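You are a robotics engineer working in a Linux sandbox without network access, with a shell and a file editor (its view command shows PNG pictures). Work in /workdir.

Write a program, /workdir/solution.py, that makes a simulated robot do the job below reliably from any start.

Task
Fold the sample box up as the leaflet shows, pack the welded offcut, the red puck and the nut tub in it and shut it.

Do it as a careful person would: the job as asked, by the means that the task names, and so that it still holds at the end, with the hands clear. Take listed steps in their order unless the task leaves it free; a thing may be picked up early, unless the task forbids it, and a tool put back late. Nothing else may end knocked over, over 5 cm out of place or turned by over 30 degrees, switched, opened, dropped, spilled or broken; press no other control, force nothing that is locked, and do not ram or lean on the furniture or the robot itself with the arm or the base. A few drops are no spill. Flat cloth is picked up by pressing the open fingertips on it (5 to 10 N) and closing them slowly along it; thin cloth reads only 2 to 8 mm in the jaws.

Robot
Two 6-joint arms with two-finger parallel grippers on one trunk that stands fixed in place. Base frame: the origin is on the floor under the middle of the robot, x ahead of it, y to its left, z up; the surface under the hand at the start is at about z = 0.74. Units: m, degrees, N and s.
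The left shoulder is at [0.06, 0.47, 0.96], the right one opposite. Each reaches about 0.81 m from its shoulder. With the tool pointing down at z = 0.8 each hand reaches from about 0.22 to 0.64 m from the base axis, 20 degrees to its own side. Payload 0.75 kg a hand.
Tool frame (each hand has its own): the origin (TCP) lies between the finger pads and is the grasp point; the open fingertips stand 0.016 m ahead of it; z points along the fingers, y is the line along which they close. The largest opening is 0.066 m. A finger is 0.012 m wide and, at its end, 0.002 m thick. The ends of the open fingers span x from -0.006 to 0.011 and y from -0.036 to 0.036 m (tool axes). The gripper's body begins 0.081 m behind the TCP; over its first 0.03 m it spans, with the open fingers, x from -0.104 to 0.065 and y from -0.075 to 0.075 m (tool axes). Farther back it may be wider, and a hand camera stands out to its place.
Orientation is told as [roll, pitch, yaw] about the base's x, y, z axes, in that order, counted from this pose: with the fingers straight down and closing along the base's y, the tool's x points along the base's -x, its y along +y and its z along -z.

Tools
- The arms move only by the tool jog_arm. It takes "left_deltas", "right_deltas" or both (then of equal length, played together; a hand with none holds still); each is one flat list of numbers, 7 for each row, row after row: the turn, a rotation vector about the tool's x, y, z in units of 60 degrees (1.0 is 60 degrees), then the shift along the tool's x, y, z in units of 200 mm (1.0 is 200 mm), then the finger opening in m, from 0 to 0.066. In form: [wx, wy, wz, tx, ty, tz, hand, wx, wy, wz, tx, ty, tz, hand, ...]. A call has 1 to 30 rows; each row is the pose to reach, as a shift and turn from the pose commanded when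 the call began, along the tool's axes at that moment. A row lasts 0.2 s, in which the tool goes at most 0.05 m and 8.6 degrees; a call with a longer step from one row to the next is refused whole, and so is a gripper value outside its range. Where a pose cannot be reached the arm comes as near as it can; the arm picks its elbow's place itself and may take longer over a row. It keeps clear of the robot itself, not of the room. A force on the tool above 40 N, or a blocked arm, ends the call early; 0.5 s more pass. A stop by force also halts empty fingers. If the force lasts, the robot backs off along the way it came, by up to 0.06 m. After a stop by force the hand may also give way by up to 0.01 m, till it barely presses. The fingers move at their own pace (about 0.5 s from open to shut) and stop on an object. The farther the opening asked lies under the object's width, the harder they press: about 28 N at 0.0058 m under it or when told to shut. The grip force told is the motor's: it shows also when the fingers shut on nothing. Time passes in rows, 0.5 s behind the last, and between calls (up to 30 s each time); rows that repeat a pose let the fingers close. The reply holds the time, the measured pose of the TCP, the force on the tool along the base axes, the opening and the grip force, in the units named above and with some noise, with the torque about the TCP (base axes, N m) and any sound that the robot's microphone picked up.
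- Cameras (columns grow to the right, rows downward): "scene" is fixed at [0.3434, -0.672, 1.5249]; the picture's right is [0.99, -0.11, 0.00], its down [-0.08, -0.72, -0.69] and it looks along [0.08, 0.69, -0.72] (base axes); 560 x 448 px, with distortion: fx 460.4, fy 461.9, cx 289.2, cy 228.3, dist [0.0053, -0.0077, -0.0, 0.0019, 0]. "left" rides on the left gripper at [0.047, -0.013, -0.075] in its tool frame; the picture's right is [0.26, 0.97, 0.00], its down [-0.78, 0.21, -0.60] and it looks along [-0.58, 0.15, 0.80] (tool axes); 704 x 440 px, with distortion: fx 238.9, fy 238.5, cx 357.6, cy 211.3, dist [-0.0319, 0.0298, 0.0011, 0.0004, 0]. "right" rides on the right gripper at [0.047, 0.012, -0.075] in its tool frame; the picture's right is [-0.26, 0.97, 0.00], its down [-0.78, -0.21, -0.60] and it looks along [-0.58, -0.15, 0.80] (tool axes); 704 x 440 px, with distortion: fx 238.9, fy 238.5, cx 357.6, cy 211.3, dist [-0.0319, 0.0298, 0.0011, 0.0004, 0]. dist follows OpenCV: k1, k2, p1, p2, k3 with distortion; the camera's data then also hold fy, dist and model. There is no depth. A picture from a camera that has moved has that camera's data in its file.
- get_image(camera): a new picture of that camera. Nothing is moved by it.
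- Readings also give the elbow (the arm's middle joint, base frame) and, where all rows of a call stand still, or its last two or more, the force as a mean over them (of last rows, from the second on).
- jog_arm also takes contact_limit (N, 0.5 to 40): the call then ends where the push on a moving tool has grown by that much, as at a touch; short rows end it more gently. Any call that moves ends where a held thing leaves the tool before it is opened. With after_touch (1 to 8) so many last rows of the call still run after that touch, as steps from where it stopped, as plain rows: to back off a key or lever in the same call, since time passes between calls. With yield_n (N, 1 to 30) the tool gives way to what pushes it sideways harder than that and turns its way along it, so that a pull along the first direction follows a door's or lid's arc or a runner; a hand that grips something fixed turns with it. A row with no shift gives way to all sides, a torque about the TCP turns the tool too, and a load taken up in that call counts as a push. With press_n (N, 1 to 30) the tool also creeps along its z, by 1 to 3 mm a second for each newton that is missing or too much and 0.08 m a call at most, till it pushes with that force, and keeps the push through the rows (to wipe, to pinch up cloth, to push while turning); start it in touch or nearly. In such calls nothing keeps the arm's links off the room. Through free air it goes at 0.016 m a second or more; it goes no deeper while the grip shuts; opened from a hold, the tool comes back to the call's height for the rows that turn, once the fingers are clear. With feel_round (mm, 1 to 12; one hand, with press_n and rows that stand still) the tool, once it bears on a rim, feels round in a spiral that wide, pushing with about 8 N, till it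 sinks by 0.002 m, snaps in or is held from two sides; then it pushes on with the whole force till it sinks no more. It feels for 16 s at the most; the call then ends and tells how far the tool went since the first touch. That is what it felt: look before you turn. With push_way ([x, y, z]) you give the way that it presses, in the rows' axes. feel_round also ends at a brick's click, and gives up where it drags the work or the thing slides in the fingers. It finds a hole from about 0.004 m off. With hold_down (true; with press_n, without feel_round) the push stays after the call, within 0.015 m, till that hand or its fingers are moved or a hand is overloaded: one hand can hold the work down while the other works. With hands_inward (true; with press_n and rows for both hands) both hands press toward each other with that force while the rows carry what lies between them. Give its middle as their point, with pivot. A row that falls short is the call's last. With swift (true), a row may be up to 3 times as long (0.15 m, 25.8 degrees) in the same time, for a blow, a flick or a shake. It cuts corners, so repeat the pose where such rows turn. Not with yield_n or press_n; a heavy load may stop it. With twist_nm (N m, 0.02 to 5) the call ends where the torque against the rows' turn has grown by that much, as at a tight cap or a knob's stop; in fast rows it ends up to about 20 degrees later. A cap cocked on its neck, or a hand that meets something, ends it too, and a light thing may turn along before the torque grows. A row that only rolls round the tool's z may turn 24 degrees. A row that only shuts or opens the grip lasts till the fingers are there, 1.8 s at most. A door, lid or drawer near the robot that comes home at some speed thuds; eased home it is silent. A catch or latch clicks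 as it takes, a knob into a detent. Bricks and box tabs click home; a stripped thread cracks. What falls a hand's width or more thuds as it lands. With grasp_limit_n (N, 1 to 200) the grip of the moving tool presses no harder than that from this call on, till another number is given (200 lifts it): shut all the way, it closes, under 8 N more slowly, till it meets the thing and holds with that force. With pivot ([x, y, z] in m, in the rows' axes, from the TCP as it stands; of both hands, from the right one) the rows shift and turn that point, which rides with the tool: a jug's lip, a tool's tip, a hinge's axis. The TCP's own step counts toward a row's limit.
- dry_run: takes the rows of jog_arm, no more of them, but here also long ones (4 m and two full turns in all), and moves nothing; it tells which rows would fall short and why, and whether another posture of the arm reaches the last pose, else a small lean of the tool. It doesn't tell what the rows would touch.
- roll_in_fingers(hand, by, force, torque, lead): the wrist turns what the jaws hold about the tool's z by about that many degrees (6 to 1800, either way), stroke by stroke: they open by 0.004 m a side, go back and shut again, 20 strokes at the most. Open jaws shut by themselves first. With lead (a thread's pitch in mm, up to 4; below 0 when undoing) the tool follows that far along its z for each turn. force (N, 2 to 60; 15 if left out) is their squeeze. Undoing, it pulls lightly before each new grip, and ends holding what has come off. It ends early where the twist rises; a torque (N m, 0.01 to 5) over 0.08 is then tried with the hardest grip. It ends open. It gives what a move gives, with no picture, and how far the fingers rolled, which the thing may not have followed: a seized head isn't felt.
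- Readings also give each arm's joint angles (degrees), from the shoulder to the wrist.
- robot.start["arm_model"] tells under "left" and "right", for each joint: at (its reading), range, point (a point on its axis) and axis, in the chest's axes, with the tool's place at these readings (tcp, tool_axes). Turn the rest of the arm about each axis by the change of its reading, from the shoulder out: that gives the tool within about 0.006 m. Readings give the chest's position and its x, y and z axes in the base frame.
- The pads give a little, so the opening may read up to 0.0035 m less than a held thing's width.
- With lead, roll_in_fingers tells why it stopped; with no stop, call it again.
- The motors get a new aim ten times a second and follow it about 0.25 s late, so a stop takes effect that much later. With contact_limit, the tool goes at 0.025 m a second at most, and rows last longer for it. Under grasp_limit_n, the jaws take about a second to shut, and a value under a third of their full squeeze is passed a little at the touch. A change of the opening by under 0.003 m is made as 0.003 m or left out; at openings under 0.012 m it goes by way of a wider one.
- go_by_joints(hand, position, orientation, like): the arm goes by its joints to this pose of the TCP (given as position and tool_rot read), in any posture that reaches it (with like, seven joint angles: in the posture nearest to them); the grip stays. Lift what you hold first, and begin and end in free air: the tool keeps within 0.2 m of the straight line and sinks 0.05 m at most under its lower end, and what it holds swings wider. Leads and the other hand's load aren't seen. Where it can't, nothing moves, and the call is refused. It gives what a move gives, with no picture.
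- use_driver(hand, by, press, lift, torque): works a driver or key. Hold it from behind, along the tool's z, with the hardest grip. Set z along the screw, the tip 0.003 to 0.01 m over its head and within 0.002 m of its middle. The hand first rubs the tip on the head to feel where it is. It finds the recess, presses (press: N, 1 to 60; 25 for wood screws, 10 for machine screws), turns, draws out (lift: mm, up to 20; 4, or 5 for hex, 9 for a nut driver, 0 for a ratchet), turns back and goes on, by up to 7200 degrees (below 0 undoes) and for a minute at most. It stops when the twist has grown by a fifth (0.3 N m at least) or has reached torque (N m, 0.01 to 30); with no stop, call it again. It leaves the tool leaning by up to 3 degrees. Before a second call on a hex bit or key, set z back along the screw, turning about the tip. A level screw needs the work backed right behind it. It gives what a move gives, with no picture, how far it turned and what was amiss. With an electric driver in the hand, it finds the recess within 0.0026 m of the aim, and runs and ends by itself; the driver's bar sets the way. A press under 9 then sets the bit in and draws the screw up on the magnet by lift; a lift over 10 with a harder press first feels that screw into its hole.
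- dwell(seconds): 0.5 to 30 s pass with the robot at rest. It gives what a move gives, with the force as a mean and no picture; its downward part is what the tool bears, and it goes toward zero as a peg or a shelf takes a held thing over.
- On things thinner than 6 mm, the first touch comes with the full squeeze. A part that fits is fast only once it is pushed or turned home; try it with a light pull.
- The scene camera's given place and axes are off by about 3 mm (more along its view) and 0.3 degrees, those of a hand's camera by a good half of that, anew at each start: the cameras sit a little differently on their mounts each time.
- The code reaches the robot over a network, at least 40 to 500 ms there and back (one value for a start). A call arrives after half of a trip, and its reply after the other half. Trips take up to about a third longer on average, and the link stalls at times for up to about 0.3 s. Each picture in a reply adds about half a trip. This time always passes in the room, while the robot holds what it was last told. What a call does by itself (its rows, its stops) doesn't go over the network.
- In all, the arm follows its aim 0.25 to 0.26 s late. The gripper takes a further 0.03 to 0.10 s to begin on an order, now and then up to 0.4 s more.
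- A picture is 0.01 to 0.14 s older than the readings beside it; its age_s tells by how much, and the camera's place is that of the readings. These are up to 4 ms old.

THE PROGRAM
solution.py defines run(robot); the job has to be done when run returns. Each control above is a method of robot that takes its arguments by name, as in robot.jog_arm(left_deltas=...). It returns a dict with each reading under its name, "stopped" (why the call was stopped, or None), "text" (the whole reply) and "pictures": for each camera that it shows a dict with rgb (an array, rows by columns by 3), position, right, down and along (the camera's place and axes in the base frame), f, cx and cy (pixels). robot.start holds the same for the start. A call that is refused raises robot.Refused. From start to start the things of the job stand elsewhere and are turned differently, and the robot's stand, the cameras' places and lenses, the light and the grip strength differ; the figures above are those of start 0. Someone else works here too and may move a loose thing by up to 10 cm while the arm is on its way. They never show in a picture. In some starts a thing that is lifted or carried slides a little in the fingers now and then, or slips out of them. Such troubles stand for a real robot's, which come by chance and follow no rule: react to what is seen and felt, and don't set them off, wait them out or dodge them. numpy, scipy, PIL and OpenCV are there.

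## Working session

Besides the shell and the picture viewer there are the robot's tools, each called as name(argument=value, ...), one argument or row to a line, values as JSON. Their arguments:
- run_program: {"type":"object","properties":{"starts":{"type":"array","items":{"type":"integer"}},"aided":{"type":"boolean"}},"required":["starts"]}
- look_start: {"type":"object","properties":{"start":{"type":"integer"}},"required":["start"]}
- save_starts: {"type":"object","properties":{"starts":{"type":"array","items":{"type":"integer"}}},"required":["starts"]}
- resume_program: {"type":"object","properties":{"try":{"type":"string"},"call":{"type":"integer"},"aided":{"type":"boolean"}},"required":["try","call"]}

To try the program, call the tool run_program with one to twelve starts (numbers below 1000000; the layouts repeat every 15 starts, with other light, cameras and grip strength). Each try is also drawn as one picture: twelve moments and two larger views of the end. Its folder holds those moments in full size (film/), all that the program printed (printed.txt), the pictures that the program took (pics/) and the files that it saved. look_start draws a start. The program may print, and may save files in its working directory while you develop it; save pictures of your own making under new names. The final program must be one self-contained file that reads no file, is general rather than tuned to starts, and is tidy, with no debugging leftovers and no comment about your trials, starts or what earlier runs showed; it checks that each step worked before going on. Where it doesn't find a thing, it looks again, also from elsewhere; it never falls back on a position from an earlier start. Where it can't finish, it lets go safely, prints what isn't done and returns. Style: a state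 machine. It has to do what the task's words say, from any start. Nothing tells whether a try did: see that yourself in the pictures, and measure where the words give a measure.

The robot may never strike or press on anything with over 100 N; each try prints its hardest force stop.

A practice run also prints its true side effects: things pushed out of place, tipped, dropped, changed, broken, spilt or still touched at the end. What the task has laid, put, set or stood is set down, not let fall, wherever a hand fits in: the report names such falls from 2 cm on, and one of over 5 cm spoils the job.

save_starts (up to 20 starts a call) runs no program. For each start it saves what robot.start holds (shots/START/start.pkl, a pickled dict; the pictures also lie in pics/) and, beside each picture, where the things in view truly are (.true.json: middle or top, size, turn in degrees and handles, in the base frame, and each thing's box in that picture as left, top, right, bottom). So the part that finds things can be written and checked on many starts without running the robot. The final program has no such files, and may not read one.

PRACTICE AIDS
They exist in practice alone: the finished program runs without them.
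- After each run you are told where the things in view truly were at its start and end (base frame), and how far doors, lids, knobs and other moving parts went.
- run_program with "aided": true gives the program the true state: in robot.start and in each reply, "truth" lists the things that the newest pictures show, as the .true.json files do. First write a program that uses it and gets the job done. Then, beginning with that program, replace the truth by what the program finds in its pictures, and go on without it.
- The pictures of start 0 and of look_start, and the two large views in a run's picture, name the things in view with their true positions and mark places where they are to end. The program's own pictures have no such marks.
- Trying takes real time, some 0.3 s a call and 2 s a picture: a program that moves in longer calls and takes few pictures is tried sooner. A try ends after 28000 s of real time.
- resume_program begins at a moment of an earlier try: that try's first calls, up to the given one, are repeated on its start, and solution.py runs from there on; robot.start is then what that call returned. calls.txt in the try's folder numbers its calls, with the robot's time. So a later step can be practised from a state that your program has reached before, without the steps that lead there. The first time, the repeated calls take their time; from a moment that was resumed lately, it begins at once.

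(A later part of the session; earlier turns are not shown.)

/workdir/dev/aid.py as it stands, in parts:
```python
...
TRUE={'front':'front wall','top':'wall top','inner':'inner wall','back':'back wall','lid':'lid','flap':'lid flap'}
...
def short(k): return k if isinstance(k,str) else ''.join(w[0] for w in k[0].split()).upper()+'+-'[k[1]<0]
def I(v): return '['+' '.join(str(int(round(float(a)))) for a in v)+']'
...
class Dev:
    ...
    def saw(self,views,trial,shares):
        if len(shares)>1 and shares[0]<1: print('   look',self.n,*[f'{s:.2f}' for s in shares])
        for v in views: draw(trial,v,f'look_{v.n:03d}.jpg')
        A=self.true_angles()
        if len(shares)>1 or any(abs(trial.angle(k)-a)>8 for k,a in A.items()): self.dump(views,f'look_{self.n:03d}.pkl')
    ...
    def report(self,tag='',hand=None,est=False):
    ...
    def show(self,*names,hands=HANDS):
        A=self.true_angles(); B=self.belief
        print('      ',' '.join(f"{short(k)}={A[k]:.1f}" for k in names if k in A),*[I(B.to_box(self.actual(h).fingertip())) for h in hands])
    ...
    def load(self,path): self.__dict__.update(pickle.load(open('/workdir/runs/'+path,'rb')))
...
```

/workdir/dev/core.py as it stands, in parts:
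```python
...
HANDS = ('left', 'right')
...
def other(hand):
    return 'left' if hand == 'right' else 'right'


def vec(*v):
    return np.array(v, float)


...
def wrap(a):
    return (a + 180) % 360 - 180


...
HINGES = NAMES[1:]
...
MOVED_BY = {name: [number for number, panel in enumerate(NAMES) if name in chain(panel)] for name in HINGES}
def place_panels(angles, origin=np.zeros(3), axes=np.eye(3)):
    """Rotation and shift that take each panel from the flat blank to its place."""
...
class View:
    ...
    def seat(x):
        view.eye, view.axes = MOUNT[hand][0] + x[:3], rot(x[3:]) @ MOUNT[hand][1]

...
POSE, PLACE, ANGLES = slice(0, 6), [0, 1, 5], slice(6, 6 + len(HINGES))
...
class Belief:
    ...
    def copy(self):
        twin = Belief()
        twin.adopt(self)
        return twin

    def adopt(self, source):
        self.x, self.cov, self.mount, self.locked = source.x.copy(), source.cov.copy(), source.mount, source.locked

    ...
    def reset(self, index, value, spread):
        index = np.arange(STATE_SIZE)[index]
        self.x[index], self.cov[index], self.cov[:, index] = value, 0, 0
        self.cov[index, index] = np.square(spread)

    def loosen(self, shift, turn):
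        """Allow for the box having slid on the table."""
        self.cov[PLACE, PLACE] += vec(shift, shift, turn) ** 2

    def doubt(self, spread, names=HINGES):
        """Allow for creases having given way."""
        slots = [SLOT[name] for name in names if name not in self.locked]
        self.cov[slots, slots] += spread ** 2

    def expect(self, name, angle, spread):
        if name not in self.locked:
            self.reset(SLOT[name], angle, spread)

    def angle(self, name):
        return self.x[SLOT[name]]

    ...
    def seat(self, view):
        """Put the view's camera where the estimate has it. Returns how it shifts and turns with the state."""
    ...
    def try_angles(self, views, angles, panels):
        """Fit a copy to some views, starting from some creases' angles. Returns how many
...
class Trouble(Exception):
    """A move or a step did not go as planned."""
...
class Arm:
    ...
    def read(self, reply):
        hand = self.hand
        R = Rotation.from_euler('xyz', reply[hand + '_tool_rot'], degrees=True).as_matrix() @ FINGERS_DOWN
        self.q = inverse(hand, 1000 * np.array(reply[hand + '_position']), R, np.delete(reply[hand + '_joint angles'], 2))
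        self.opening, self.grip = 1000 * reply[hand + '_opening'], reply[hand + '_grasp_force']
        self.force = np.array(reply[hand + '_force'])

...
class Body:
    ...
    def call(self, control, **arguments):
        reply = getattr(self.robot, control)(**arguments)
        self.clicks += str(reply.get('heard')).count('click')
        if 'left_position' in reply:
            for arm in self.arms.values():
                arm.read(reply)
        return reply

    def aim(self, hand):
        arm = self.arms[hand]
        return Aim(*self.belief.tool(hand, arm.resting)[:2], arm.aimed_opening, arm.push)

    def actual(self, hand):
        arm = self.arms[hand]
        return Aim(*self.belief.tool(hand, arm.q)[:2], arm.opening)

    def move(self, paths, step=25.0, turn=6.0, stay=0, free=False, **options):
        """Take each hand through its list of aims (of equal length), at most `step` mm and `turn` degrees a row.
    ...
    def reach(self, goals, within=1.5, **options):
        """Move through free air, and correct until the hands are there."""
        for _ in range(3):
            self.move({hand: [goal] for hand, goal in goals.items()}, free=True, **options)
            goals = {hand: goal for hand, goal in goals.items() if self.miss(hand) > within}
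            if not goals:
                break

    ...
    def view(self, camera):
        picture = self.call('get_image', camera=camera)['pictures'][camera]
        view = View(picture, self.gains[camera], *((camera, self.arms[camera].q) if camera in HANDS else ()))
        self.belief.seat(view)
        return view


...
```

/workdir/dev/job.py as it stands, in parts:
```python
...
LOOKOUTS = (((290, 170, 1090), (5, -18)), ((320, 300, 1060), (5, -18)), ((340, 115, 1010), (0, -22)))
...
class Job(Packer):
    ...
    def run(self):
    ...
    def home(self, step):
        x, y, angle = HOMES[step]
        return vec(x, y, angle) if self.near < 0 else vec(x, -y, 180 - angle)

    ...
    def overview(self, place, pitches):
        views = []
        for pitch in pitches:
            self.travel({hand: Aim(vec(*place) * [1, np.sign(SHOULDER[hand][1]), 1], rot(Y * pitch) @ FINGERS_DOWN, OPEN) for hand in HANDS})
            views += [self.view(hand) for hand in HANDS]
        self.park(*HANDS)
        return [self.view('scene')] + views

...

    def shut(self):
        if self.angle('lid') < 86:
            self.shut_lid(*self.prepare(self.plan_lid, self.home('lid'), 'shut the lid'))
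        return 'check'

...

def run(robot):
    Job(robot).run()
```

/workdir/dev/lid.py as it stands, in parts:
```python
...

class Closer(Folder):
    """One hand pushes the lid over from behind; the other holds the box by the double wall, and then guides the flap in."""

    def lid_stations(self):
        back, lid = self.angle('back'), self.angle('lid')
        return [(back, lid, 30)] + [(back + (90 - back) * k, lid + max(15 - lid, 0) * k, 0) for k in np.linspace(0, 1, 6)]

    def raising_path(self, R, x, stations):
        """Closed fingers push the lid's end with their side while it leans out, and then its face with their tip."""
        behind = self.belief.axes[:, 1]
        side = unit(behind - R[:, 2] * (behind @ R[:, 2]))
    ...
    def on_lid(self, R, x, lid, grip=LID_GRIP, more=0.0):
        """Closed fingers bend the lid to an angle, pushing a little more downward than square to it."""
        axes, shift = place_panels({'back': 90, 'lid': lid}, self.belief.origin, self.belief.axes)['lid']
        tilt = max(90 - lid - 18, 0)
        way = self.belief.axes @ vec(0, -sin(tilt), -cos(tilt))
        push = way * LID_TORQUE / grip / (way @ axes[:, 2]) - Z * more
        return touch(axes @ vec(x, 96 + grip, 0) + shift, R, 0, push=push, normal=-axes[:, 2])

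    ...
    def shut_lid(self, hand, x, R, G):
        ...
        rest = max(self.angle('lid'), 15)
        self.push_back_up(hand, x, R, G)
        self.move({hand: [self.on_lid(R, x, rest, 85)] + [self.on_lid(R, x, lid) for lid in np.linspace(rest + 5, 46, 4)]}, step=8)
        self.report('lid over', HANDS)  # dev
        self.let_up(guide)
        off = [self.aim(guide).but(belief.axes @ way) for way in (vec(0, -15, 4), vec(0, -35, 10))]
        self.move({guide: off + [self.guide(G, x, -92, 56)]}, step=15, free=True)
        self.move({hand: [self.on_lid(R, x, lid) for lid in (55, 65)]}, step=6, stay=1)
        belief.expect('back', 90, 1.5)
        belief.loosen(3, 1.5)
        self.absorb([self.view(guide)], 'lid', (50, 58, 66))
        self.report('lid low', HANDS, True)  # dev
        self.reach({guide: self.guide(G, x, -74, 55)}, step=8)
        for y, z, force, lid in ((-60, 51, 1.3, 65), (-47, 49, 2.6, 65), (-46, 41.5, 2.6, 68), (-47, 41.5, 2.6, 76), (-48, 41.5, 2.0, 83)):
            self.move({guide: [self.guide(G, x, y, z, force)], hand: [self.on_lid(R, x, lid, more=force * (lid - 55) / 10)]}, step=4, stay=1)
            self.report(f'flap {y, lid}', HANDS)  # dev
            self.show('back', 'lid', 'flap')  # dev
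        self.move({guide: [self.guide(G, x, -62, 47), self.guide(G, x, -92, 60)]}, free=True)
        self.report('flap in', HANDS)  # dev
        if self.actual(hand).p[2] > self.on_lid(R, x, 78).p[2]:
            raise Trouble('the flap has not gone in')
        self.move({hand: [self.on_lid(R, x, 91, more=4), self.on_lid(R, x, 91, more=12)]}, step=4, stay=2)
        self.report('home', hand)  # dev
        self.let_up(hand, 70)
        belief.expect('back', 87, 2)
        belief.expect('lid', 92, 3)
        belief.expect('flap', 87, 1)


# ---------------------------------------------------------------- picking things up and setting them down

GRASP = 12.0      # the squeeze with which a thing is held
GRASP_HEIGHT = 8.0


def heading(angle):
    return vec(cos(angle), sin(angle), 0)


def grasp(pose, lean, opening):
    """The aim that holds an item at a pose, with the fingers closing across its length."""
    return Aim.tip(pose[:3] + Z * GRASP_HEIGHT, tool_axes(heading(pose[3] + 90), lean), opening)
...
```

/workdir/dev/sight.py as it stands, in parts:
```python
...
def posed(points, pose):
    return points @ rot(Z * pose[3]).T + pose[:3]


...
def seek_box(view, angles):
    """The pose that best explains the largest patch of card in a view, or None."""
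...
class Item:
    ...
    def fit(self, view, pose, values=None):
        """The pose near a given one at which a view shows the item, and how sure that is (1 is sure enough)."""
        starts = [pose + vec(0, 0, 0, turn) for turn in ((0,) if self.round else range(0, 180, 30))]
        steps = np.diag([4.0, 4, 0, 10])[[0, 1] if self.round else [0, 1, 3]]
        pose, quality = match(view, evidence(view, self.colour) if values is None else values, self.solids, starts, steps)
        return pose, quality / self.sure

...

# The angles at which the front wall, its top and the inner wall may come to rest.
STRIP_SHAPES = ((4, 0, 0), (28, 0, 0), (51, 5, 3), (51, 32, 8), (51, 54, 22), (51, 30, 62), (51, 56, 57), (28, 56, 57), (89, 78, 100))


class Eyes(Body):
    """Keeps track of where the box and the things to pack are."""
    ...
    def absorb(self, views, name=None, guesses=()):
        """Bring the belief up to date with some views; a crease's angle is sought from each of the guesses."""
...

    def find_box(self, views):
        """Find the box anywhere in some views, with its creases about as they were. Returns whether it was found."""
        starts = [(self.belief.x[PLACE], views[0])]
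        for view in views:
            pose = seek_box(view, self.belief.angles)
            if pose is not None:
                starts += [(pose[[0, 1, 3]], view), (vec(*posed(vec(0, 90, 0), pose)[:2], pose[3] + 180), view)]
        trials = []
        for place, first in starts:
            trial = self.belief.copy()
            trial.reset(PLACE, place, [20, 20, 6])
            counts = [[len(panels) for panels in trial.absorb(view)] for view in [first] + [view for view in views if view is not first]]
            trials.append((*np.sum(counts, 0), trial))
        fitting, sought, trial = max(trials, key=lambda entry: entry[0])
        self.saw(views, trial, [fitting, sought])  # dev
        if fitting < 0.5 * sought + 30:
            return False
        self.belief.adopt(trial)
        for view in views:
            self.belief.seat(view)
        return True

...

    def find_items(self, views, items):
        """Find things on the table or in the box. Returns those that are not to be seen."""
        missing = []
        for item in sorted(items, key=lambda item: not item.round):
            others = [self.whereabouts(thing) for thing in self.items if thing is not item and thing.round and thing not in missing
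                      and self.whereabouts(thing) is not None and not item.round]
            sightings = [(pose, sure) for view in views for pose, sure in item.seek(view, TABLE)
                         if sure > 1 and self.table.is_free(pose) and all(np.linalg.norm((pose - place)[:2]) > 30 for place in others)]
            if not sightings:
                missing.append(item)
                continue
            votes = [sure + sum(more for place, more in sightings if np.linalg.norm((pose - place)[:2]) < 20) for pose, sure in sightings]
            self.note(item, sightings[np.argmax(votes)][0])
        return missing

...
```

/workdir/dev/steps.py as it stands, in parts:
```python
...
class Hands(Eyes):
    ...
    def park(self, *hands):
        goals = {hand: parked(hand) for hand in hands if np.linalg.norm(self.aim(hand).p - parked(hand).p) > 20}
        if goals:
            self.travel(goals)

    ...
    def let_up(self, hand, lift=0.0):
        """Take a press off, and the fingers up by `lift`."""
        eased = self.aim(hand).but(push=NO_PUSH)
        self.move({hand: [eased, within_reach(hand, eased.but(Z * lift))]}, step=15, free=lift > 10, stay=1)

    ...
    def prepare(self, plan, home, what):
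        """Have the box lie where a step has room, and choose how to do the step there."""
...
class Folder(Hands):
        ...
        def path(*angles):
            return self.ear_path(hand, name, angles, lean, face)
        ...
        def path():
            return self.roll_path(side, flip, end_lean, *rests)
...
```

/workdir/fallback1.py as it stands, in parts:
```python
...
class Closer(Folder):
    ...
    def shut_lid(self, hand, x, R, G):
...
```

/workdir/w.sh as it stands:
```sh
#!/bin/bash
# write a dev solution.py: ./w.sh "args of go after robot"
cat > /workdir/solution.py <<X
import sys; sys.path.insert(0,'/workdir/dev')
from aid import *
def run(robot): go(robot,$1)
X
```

```bash
cd /workdir/dev; cp lid.py lid_v3.py; cp sight.py sight_v3.py; cp job.py job_v3.py
python3 - <<'E'
s=open('lid.py').read()
old=s[s.index("        belief.expect('back', 90, 1.5)\n        belief.loosen(3, 1.5)"):s.index("# ---------------------------------------------------------------- picking things up")]
new='''        belief.expect('back', 90, 1.5)
        belief.doubt(5, ['flap'])
        belief.loosen(3, 1.5)
        self.absorb([self.view(guide)], 'lid', (50, 58, 66))
        self.report('lid low', HANDS, True)  # dev
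        self.tuck_flap(hand, x, R, G)
        self.press_home(hand, x, R)

    def tuck_flap(self, hand, x, R, G):
        """The guide goes along with the flap's edge, which would jam if it had to slide, until that hangs within the double wall."""
        guide, lid, flap = other(hand), self.angle('lid'), self.angle('flap')
        y, z = flap_edge(lid, flap)
        self.reach({guide: self.guide(G, x, y - 8, z - 4)}, step=8)
        strokes = [(*flap_edge(lid + (70 - lid) * share, flap + (108 - flap) * share) - vec(0, 7), 1 + 1.6 * share, 65 + 5 * share)
                   for share in (0.15, 0.4, 0.7, 1)]
        for y, z, force, lid in (*strokes, (-46, 0, 2.6, 76), (-48, 0, 2.0, 83)):
            self.move({guide: [self.guide(G, x, y, max(z, 42), force)], hand: [self.on_lid(R, x, lid, more=force * (lid - 55) / 10)]}, step=4, stay=1)
            self.report(f'flap {round(y), round(z), lid}', HANDS)  # dev
            self.show('back', 'lid', 'flap', ('wing', 1), ('wing', -1))  # dev
            if self.actual(hand).p[2] > self.aim(hand).p[2] + 10:
                raise Trouble('the flap does not go in')
        self.move({guide: [self.guide(G, x, -62, 47), self.guide(G, x, -92, 60)]}, free=True)
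        self.report('flap in', HANDS)  # dev
        if self.actual(hand).p[2] > self.on_lid(R, x, 78).p[2]:
            raise Trouble('the flap has not gone in')

    def press_home(self, hand, x, R):
        self.move({hand: [self.on_lid(R, x, 91, more=4), self.on_lid(R, x, 91, more=12)]}, step=4, stay=2)
        self.report('home', hand)  # dev
        self.let_up(hand, 70)


'''
s=s.replace(old,new)
s=s.replace('''

class Closer(Folder):''','''

def flap_edge(lid, flap):
    """The y and z, in the box's axes, of the flap's outer edge when the back wall stands upright."""
    axes, shift = place_panels({'back': 90, 'lid': lid, 'flap': flap})['flap']
    return (axes @ vec(0, 232.7, 0) + shift)[1:]


class Closer(Folder):''')
open('lid.py','w').write(s)
E
cd /workdir; ./w.sh "'shut','081',stop_at='check',most=0"; ls runs/081_start6[56]/look_*.pkl | tail -30
```

```text
runs/081_start66/look_537.pkl
runs/081_start66/look_539.pkl
runs/081_start66/look_546.pkl
runs/081_start66/look_555.pkl
runs/081_start66/look_558.pkl
runs/081_start66/look_566.pkl
runs/081_start66/look_569.pkl
runs/081_start66/look_575.pkl
runs/081_start66/look_586.pkl
runs/081_start66/look_590.pkl
runs/081_start66/look_598.pkl
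runs/081_start66/look_601.pkl
runs/081_start66/look_605.pkl
runs/081_start66/look_611.pkl
runs/081_start66/look_622.pkl
runs/081_start66/look_642.pkl
runs/081_start66/look_665.pkl
runs/081_start66/look_677.pkl
runs/081_start66/look_681.pkl
runs/081_start66/look_689.pkl
runs/081_start66/look_712.pkl
runs/081_start66/look_721.pkl
runs/081_start66/look_730.pkl
runs/081_start66/look_732.pkl
runs/081_start66/look_738.pkl
runs/081_start66/look_745.pkl
runs/081_start66/look_766.pkl
runs/081_start66/look_768.pkl
runs/081_start66/look_772.pkl
runs/081_start66/look_779.pkl
```

resume_program(
  try="081_start65",
  call=618,
  aided=true,
)

```text
start 65: the program ran to its end; ended at 1206 s after 26 calls; force stops 0; side effects: none; picture: runs/082_start65/film.png
truly, at the start (base frame, m): sample box middle [0.44, 0.095, 0.741], turned -36.0 degrees; welded offcut middle [0.389, -0.218, 0.751], turned -52.0 degrees; sample box inside top [0.441, 0.097, 0.743], turned -36.0 degrees; red puck middle [0.356, -0.322, 0.75], turned -164.0 degrees; nut tub middle [0.38, 0.308, 0.753], turned 149.0 degrees; sample box left side middle [0.357, 0.155, 0.741], turned to 0.0 degrees (shut 90.0, open 0.0); sample box left front ear middle [0.311, 0.092, 0.741], turned to 0.0 degrees (shut 90.0, open 0.0); sample box left back ear middle [0.402, 0.217, 0.741], turned to 0.0 degrees (shut 90.0, open 0.0); sample box front wall middle [0.394, 0.032, 0.741], turned to -0.0 degrees (shut 90.0, open 0.0); sample box wall top middle [0.381, 0.014, 0.741], turned to -0.0 degrees (shut 90.0, open 0.0); sample box inner wall middle [0.369, -0.003, 0.741], turned to 0.0 degrees (shut 90.0, open 0.0); sample box back wall middle [0.486, 0.158, 0.741], turned to -0.0 degrees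 (shut 90.0, open 0.0); sample box left lid wing middle [0.454, 0.273, 0.741], turned to 0.0 degrees (shut 90.0, open 0.0); sample box right front ear middle [0.477, -0.028, 0.741], turned to -0.0 degrees (shut 90.0, open 0.0); sample box lid middle [0.528, 0.217, 0.741], turned to -0.0 degrees (shut 90.0, open 0.0); sample box right side middle [0.523, 0.035, 0.741], turned to 0.0 degrees (shut 90.0, open 0.0)
truly, at the end (base frame, m): sample box middle [0.409, -0.016, 0.741], turned -22.0 degrees; welded offcut middle [0.447, -0.04, 0.754], turned -23.0 degrees; sample box inside top [0.41, -0.015, 0.743], turned -22.0 degrees; nut tub middle [0.414, 0.007, 0.756], turned 89.0 degrees; sample box wall top middle [0.388, -0.068, 0.779], turned to 82.7 degrees (shut 90.0, open 0.0); sample box front wall middle [0.387, -0.071, 0.76], turned to 89.2 degrees (shut 90.0, open 0.0); sample box inner wall middle [0.39, -0.065, 0.761], turned to 96.2 degrees (shut 90.0, open 0.0); sample box lid flap middle [0.391, -0.061, 0.758], turned to 83.1 degrees (shut 90.0, open 0.0); sample box lid middle [0.412, -0.01, 0.775], turned to 96.2 degrees (shut 90.0, open 0.0); sample box right front ear middle [0.445, -0.091, 0.76], turned to 89.5 degrees (shut 90.0, open 0.0); sample box back wall middle [0.432, 0.039, 0.76], turned to 87.2 degrees (shut 90.0, open 0.0); sample box right lid wing middle [0.484, -0.041, 0.762], turned to 93.3 degrees (shut 90.0, open 0.0); sample box right side middle [0.487, -0.048, 0.76], turned to 89.8 degrees (shut 90.0, open 0.0); sample box right back ear middle [0.489, 0.011, 0.76], turned to 91.5 degrees (shut 90.0, open 0.0); sample box left back ear middle [0.373, 0.059, 0.76], turned to 89.2 degrees (shut 90.0, open 0.0); sample box left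 side middle [0.332, 0.016, 0.76], turned to 89.7 degrees (shut 90.0, open 0.0)
truly, parts that move: sample box left side turns from 90 (shut) to 0 (open) degrees: 0 at the start, -0.2 to 141.2 on the way, 89.7 at the end; sample box left front ear turns from 90 (shut) to 0 (open) degrees: 0 at the start, -48.8 to 148.5 on the way, 89.4 at the end; sample box left back ear turns from 90 (shut) to 0 (open) degrees: 0 at the start, -14 to 172 on the way, 89.2 at the end; sample box front wall turns from 90 (shut) to 0 (open) degrees: -0 at the start, -0 to 91 on the way, 89.2 at the end; sample box wall top turns from 90 (shut) to 0 (open) degrees: -0 at the start, -0.6 to 98.6 on the way, 82.7 at the end; sample box inner wall turns from 90 (shut) to 0 (open) degrees: 0 at the start, -0.5 to 108.7 on the way, 96.2 at the end; sample box back wall turns from 90 (shut) to 0 (open) degrees: -0 at the start, -8.5 to 90.9 on the way, 87.2 at the end; sample box left lid wing turns from 90 (shut) to 0 (open) degrees: 0 at the start, 0 to 172 on the way, 89.8 at the end
```

```bash
cd /workdir; grep -v '^ *$' runs/082_start65/printed.txt | cut -c1-150
```

```text
== shut n=618 t=1153 cpu=1
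  > shut the lid room 28: l 0 [2 -6 -8] [0 4 -9]
[624] pressed: |r e[-1 -1 0] o0
[628] back up: lid=10 |l e[5 5 3] o0 |r e[-1 -1 0] o0
[629] lid over: back=91 lid=42 |l e[2 2 2] o0 |r e[-1 -1 0] o0
[633] lid low: lid=61 flap=53(47) BE+=94(88) |l e[2 1 3] o0 |r e[-2 -1 -1] o0
[636] flap (-63, 68, 65.75): back=88 lid=66 |l e[3 3 1] o0 |r e[-1 1 0] o0
       back=87.8 lid=66.5 flap=54.2 W+=95.4 W-=89.8 [4 1 70] [-1 -64 69]
[637] flap (-60, 57, 67.0): flap=67 |l e[3 4 1] o0 |r e[-1 2 3] o0
       back=86.6 lid=69.0 flap=67.3 W+=95.4 W-=89.8 [3 1 69] [-1 -60 61]
[638] flap (-53, 47, 68.5): back=83 lid=75 flap=83 |l e[3 5 -1] o0 |r e[0 2 2] o0
       back=83.4 lid=75.1 flap=82.6 W+=95.4 W-=89.8 [3 2 65] [0 -53 50]
[639] flap (-45, 40, 70): flap=98 BE+=91 |l e[3 6 -1] o0 |r e[-1 1 1] o0
       back=82.2 lid=77.4 flap=97.8 W+=95.4 W-=89.8 [3 2 64] [-1 -46 44]
[640] flap (-46, 0, 76): lid=82 |l e[3 7 0] o0 |r e[-1 1 0] o0
       back=83.4 lid=82.3 flap=95.8 W+=95.0 W-=89.8 [3 1 58] [-1 -47 43]
[641] flap (-48, 0, 83): lid=88 flap=88 |l e[2 8 0] o0 |r e[-2 2 -1] o0
       back=84.7 lid=87.5 flap=87.9 W+=93.9 W-=89.8 [2 0 50] [-2 -48 42]
[642] flap in: BE-=89 |l e[2 7 0] o0 |r e[-2 -1 -1] o0
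[643] home: back=87 lid=95 flap=84 |l e[2 6 -2] o0
== check n=644 t=1206 cpu=3
```

```bash
cd /workdir/dev
python3 - <<'E'
s=open('sight.py').read()
s=s.replace('''# The angles at which the front wall, its top and the inner wall may come to rest.
STRIP_SHAPES = ((4, 0, 0), (28, 0, 0), (51, 5, 3), (51, 32, 8), (51, 54, 22), (51, 30, 62), (51, 56, 57), (28, 56, 57), (89, 78, 100))
''','''# The angles at which creases that follow each other may come to rest.
STRIP, STRIP_SHAPES = ('front', 'top', 'inner'), ((4, 0, 0), (28, 0, 0), (51, 5, 3), (51, 32, 8), (51, 54, 22),
                                                  (51, 30, 62), (51, 56, 57), (28, 56, 57), (89, 78, 100))
COVER, COVER_SHAPES = ('back', 'lid', 'flap'), ((22, 0, 52), (42, 3, 52), (45, 24, 52), (48, 45, 45), (86.5, 96, 83))


def support(fitting, sought):
    """How well a shape is borne out, of which so many edge points were looked for and so many fit."""
    return 3 * fitting - 2 * sought
''')
old=s[s.index("    def find_box(self, views):"):s.index("    def find_items(self")]
new='''    def box_trials(self, views, shape):
        """Beliefs fitted to some views from each place where a box of some shape may lie, with their counts of edge points."""
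        def fitted(place, first):
            trial = guess.copy()
            trial.reset(PLACE, place, [20, 20, 6])
            counts = [[len(panels) for panels in trial.absorb(view)] for view in [first] + [view for view in views if view is not first]]
            return *np.sum(counts, 0), trial
        guess = self.belief.copy()
        for name, angle in zip(COVER, shape):
            guess.expect(name, angle, 6)
        yield fitted(guess.x[PLACE], views[0])
        for view in views:
            guess.seat(view)
            pose = seek_box(view, guess.angles)
            if pose is not None:
                yield fitted(pose[[0, 1, 3]], view)
                yield fitted(vec(*posed(vec(0, 90, 0), pose)[:2], pose[3] + 180), view)

    def find_box(self, views):
        """Find the box anywhere in some views, with its creases about as they were and its lid anyhow. Returns whether it was found."""
        shapes = COVER_SHAPES if self.belief.angle('back') > 14 else [()]
        trials = [max(self.box_trials(views, shape), key=lambda entry: entry[0]) for shape in shapes]
        self.trials = trials  # dev
        fitting, sought, trial = max(trials, key=lambda entry: support(*entry[:2]))
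        self.saw(views, trial, [fitting, sought])  # dev
        if fitting < 0.5 * sought + 30:
            return False
        self.belief.adopt(trial)
        for view in views:
            self.belief.seat(view)
        return True

    def find_creases(self, views):
        """Seek anew the angle of each crease whose panels the views do not show where they should be."""
        belief = self.belief
        belief.loosen(4, 2)
        for name in HINGES:
            if name in belief.locked or name in STRIP[1:]:
                continue
            names = STRIP if name == 'front' else (name,)
            trials = [belief.try_angles(views, {crease: belief.angle(crease) for crease in names}, MOVED_BY[name])]
            if trials[0][0] < (0.9 if name == 'front' else 0.6) * trials[0][1] + 5:
                guesses = STRIP_SHAPES if name == 'front' else [(angle,) for angle in range(0, 100, 16)]
                trials += [belief.try_angles(views, dict(zip(names, guess)), MOVED_BY[name]) for guess in guesses]
            scores = [support(fitting, sought) + 10 * (number == 0) for number, (fitting, sought, _) in enumerate(trials)]
            for crease in names:
                belief.expect(crease, trials[np.argmax(scores)][2].angle(crease), 5)
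        self.absorb(views)

'''
s=s.replace(old,new)
open('sight.py','w').write(s)
E
cat > v1.py <<'E'
import sys,pickle,time; sys.path.insert(0,'/workdir/dev')
from aid import *
from multiprocessing import Pool
def one(p):
    d=pickle.load(open('/workdir/runs/'+p,'rb')); e=Eyes.__new__(Eyes); e.belief=d['belief']; e.saw=lambda *a:None
    V=d['views']
    for v in V: v.rgb=v.rgb.astype(np.float32)
    T=d['truth']; t0=time.process_time()
    e.belief.doubt(5); ok=e.find_box(V); o=[p,len(V),ok,f'cpu {time.process_time()-t0:.0f}']
    c=np.r_[1000*np.array(T['sample box']['centre'][:2]),T['sample box']['yaw']]
    def off(B): x=B.x[PLACE]-c; x[2]=wrap(x[2]); return I(x)
    o.append('true '+I([T[TRUE[k]]['now'] for k in COVER]))
    s=' '.join(map(str,o))
    for f,n,B in e.trials: s+=f'\n     {f}/{n} {support(f,n)} {off(B)} {I([B.angle(k) for k in COVER])}'
    if len(sys.argv)>1 and ok:
        try: e.find_creases(V)
        except Trouble as t: s+=' TROUBLE'
        s+='\n   -> '+off(e.belief)+' '+' '.join(f"{short(k)}={T[v]['now']:.0f}({e.belief.angle(k):.0f})" for k,v in TRUE.items() if v in T and (k in COVER or abs(T[v]['now']-e.belief.angle(k))>6))
    return s
if __name__=='__main__':
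    with Pool(8) as P:
        for s in P.map(one,sys.argv[1:]): print(s)
E
nproc; python3 - <<'E'
import pickle,sys; sys.path.insert(0,'/workdir/dev')
from aid import *
for p in ('081_start65/look_655','081_start65/look_669','081_start66/look_712','081_start66/look_721','081_start71/look_668'):
    d=pickle.load(open('/workdir/runs/'+p+'.pkl','rb')); print(p,len(d['views']),I([d['belief'].angle(k) for k in COVER]), I(d['belief'].x[PLACE]))
E
ls /workdir/runs/081_start{60,61,62,63,64,67,68,69,70,71}/look_*.pkl | awk -F/ '{a[$4]=$4"/"$5} END{for(k in a)print a[k]}'
```

```text
2
081_start65/look_655 5 [87 92 87] [411 -21 337]
081_start65/look_669 5 [53 47 100] [395 10 332]
081_start66/look_712 5 [89 90 80] [410 -25 157]
081_start66/look_721 5 [89 87 80] [409 -25 157]
081_start71/look_668 5 [87 92 87] [410 17 202]
081_start60/look_608.pkl
081_start70/look_618.pkl
081_start61/look_690.pkl
081_start71/look_668.pkl
081_start62/look_620.pkl
081_start63/look_545.pkl
081_start64/look_686.pkl
081_start67/look_633.pkl
081_start68/look_715.pkl
081_start69/look_656.pkl
```

```bash
cd /workdir/dev; sed -i 's/Pool(8)/Pool(2)/' v1.py; time python3 v1.py 081_start65/look_655.pkl 081_start65/look_669.pkl 081_start66/look_712.pkl 081_start71/look_668.pkl 081_start68/look_715.pkl 081_start61/look_690.pkl
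```

```text
081_start65/look_655.pkl 5 True cpu 67 true [43 46 53]
     776/1291 -254 [2 -3 0] [43 2 52]
     1460/1526 1328 [1 -2 0] [44 44 55]
     1332/1432 1132 [2 -2 0] [43 46 54]
     1471/1514 1385 [2 -2 0] [43 45 55]
     782/1145 56 [1 -2 0] [90 85 83]
   -> [1 -2 0] back=43(43) lid=46(45) flap=53(55)
081_start65/look_669.pkl 5 True cpu 67 true [52 48 29]
     799/1377 -357 [2 -2 0] [54 11 49]
     896/1387 -86 [2 -2 0] [54 30 52]
     1260/1346 1088 [2 -2 0] [53 47 33]
     1298/1363 1168 [0 -1 0] [53 47 33]
     1017/1223 605 [0 -1 0] [53 119 82]
   -> [0 -1 0] back=52(53) lid=48(47) flap=29(29)
081_start66/look_712.pkl 5 True cpu 69 true [52 44 42]
     630/1151 -412 [3 1 0] [21 -1 52]
     669/1008 -9 [3 1 -1] [58 19 52]
     997/1033 925 [2 1 0] [52 44 40]
     1024/1060 952 [2 1 0] [52 43 45]
     786/924 510 [3 1 0] [52 119 83]
   -> [2 1 0] back=52(52) lid=44(43) flap=42(45) BE-=90(81)
081_start71/look_668.pkl 5 True cpu 67 true [86 96 82]
     894/1340 2 [1 -4 0] [51 -3 51]
     890/1370 -70 [1 -4 0] [51 2 52]
     974/1183 556 [1 -3 0] [86 2 51]
     918/1154 446 [1 -3 0] [85 10 43]
     998/1041 912 [1 -4 0] [87 95 83]
   -> [1 -4 0] back=86(87) lid=96(99) flap=82(58) W+=90(79) W-=88(50)
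081_start68/look_715.pkl 5 True cpu 68 true [86 96 83]
     895/1508 -331 [0 1 0] [22 0 52]
     895/1460 -235 [0 1 0] [42 3 52]
     1054/1339 484 [0 1 0] [86 0 49]
     975/1278 369 [0 1 0] [86 16 42]
     1136/1234 940 [0 1 0] [86 101 83]
   -> [0 1 0] back=86(86) lid=96(99) flap=83(57) BE+=89(96) W+=90(79)
081_start61/look_690.pkl 5 True cpu 70 true [86 96 82]
     808/1459 -494 [2 1 0] [22 0 52]
     812/1450 -464 [2 1 0] [42 3 52]
     942/1280 266 [2 1 0] [87 16 53]
     969/1314 279 [0 1 0] [87 7 42]
     1020/1148 764 [0 2 0] [87 97 83]
   -> [0 1 0] back=86(87) lid=96(103) flap=82(57)
real	4m43.381s
user	9m14.686s
sys	0m0.308s
```

```bash
cd /workdir/dev; python3 - <<'E'
s=open('sight.py').read()
old=s[s.index("        shapes = COVER_SHAPES if self.belief"):s.index("        self.trials = trials  # dev")]
new='''        searches = [self.box_trials(views, shape) for shape in (COVER_SHAPES if self.belief.angle('back') > 14 else [()])]
        trials = [next(search) for search in searches]
        if all(fitting < 0.85 * sought + 30 for fitting, sought, _ in trials):
            trials = [max([trial, *search], key=lambda entry: entry[0]) for trial, search in zip(trials, searches)]
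'''
s=s.replace(old,new)
s=s.replace('"""Beliefs fitted to some views from each place where a box of some shape may lie, with their counts of edge points."""',
 '"""Counts of edge points and beliefs for a box with its lid in some shape: first where it was, then wherever a view has card."""')
open('sight.py','w').write(s)
s=open('job.py').read()
old=s[s.index("    def shut(self):"):s.index("def run(robot):")]
new='''    def is_shut(self):
        return self.angle('back') > 80 and self.angle('back') + self.angle('lid') > 173

    def shut(self):
        if not self.is_shut():
            self.shut_lid(*self.prepare(self.plan_lid, self.home('lid'), 'shut the lid'))
        self.park(*HANDS)
        self.call('dwell', seconds=3)
        found = self.find_box(self.overview(*LOOKOUTS[0]))
        self.report('final', None, True)  # dev
        if not (found and self.is_shut()):
            raise Trouble('the lid has not stayed shut')
        print('The box is folded, packed and shut.')


'''
s=s.replace(old,new)
open('job.py','w').write(s)
E
cd /workdir; cat runs/08[01]*/printed.txt runs/079*/printed.txt | grep '   item ' | awk '{print $3,$4,$5,$6,$7,$8}' | python3 -c "
import sys,re,collections
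D=collections.defaultdict(list)
for l in sys.stdin:
    p=l.split(); e=[int(x) for x in re.findall(r'-?\d+',' '.join(p[2:]))][:3]
    D[p[0],'slip' in l].append((float(p[1]),e))
for k,v in D.items():
    v.sort(); print(k,len(v),v[:7],'...',v[len(v)//2]); print('    big errors',[x for x in v if x[1] and max(map(abs,x[1][:2]))>6])
"
```

```text
('puck', False) 47 [(-2.5, [158, -54, 0]), (2.0, [0, -3, 0]), (2.0, [1, -3, 0]), (2.0, [1, -2, 0]), (2.0, [2, -2, 0]), (2.0, [2, -2, 0]), (2.0, [3, -3, 0])] ... (2.1, [1, 2, 0])
    big errors [(-2.5, [158, -54, 0])]
('puck', True) 15 [(1.9, [2, -3, 0]), (1.9, [3, -3, -1]), (2.0, [0, -1, -2]), (2.0, [0, -1, 0]), (2.0, [0, 0, 1]), (2.0, [0, 2, 0]), (2.0, [1, -3, -3])] ... (2.0, [1, -1, 1])
    big errors []
('fcut', False) 57 [(1.2, [0, -1, 0]), (1.7, [1, 0, 0]), (1.8, [-1, -3, 0]), (1.9, [0, -3, 0]), (2.0, [-1, -2, 0]), (2.0, [0, -2, 0]), (2.0, [2, 2, 0])] ... (2.2, [2, 0, 0])
    big errors []
('fcut', True) 19 [(0.4, [1, -3, -3]), (0.7, [1, 0, -2]), (1.0, [1, 0, -2]), (1.2, [1, 0, 1]), (1.3, [1, -4, -3]), (1.3, [2, -2, -2]), (1.3, [2, 0, -3])] ... (1.7, [0, 2, -2])
    big errors []
('tub', False) 40 [(-4.0, [107, 61, 0]), (2.3, [-1, 2, 0]), (2.3, [1, -3, 0]), (2.3, [1, -3, 0]), (2.3, [1, -3, 0]), (2.3, [1, -1, 0]), (2.3, [2, -3, 0])] ... (2.4, [1, 0, 0])
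    big errors [(-4.0, [107, 61, 0])]
('tub', True) 13 [(2.0, [2, -2, 0]), (2.1, [2, -2, 1]), (2.1, [3, 1, 1]), (2.2, [0, 3, -1]), (2.2, [2, -1, 0]), (2.3, [1, -2, 0]), (2.3, [1, -1, -1])] ... (2.3, [1, -1, -1])
    big errors []
```

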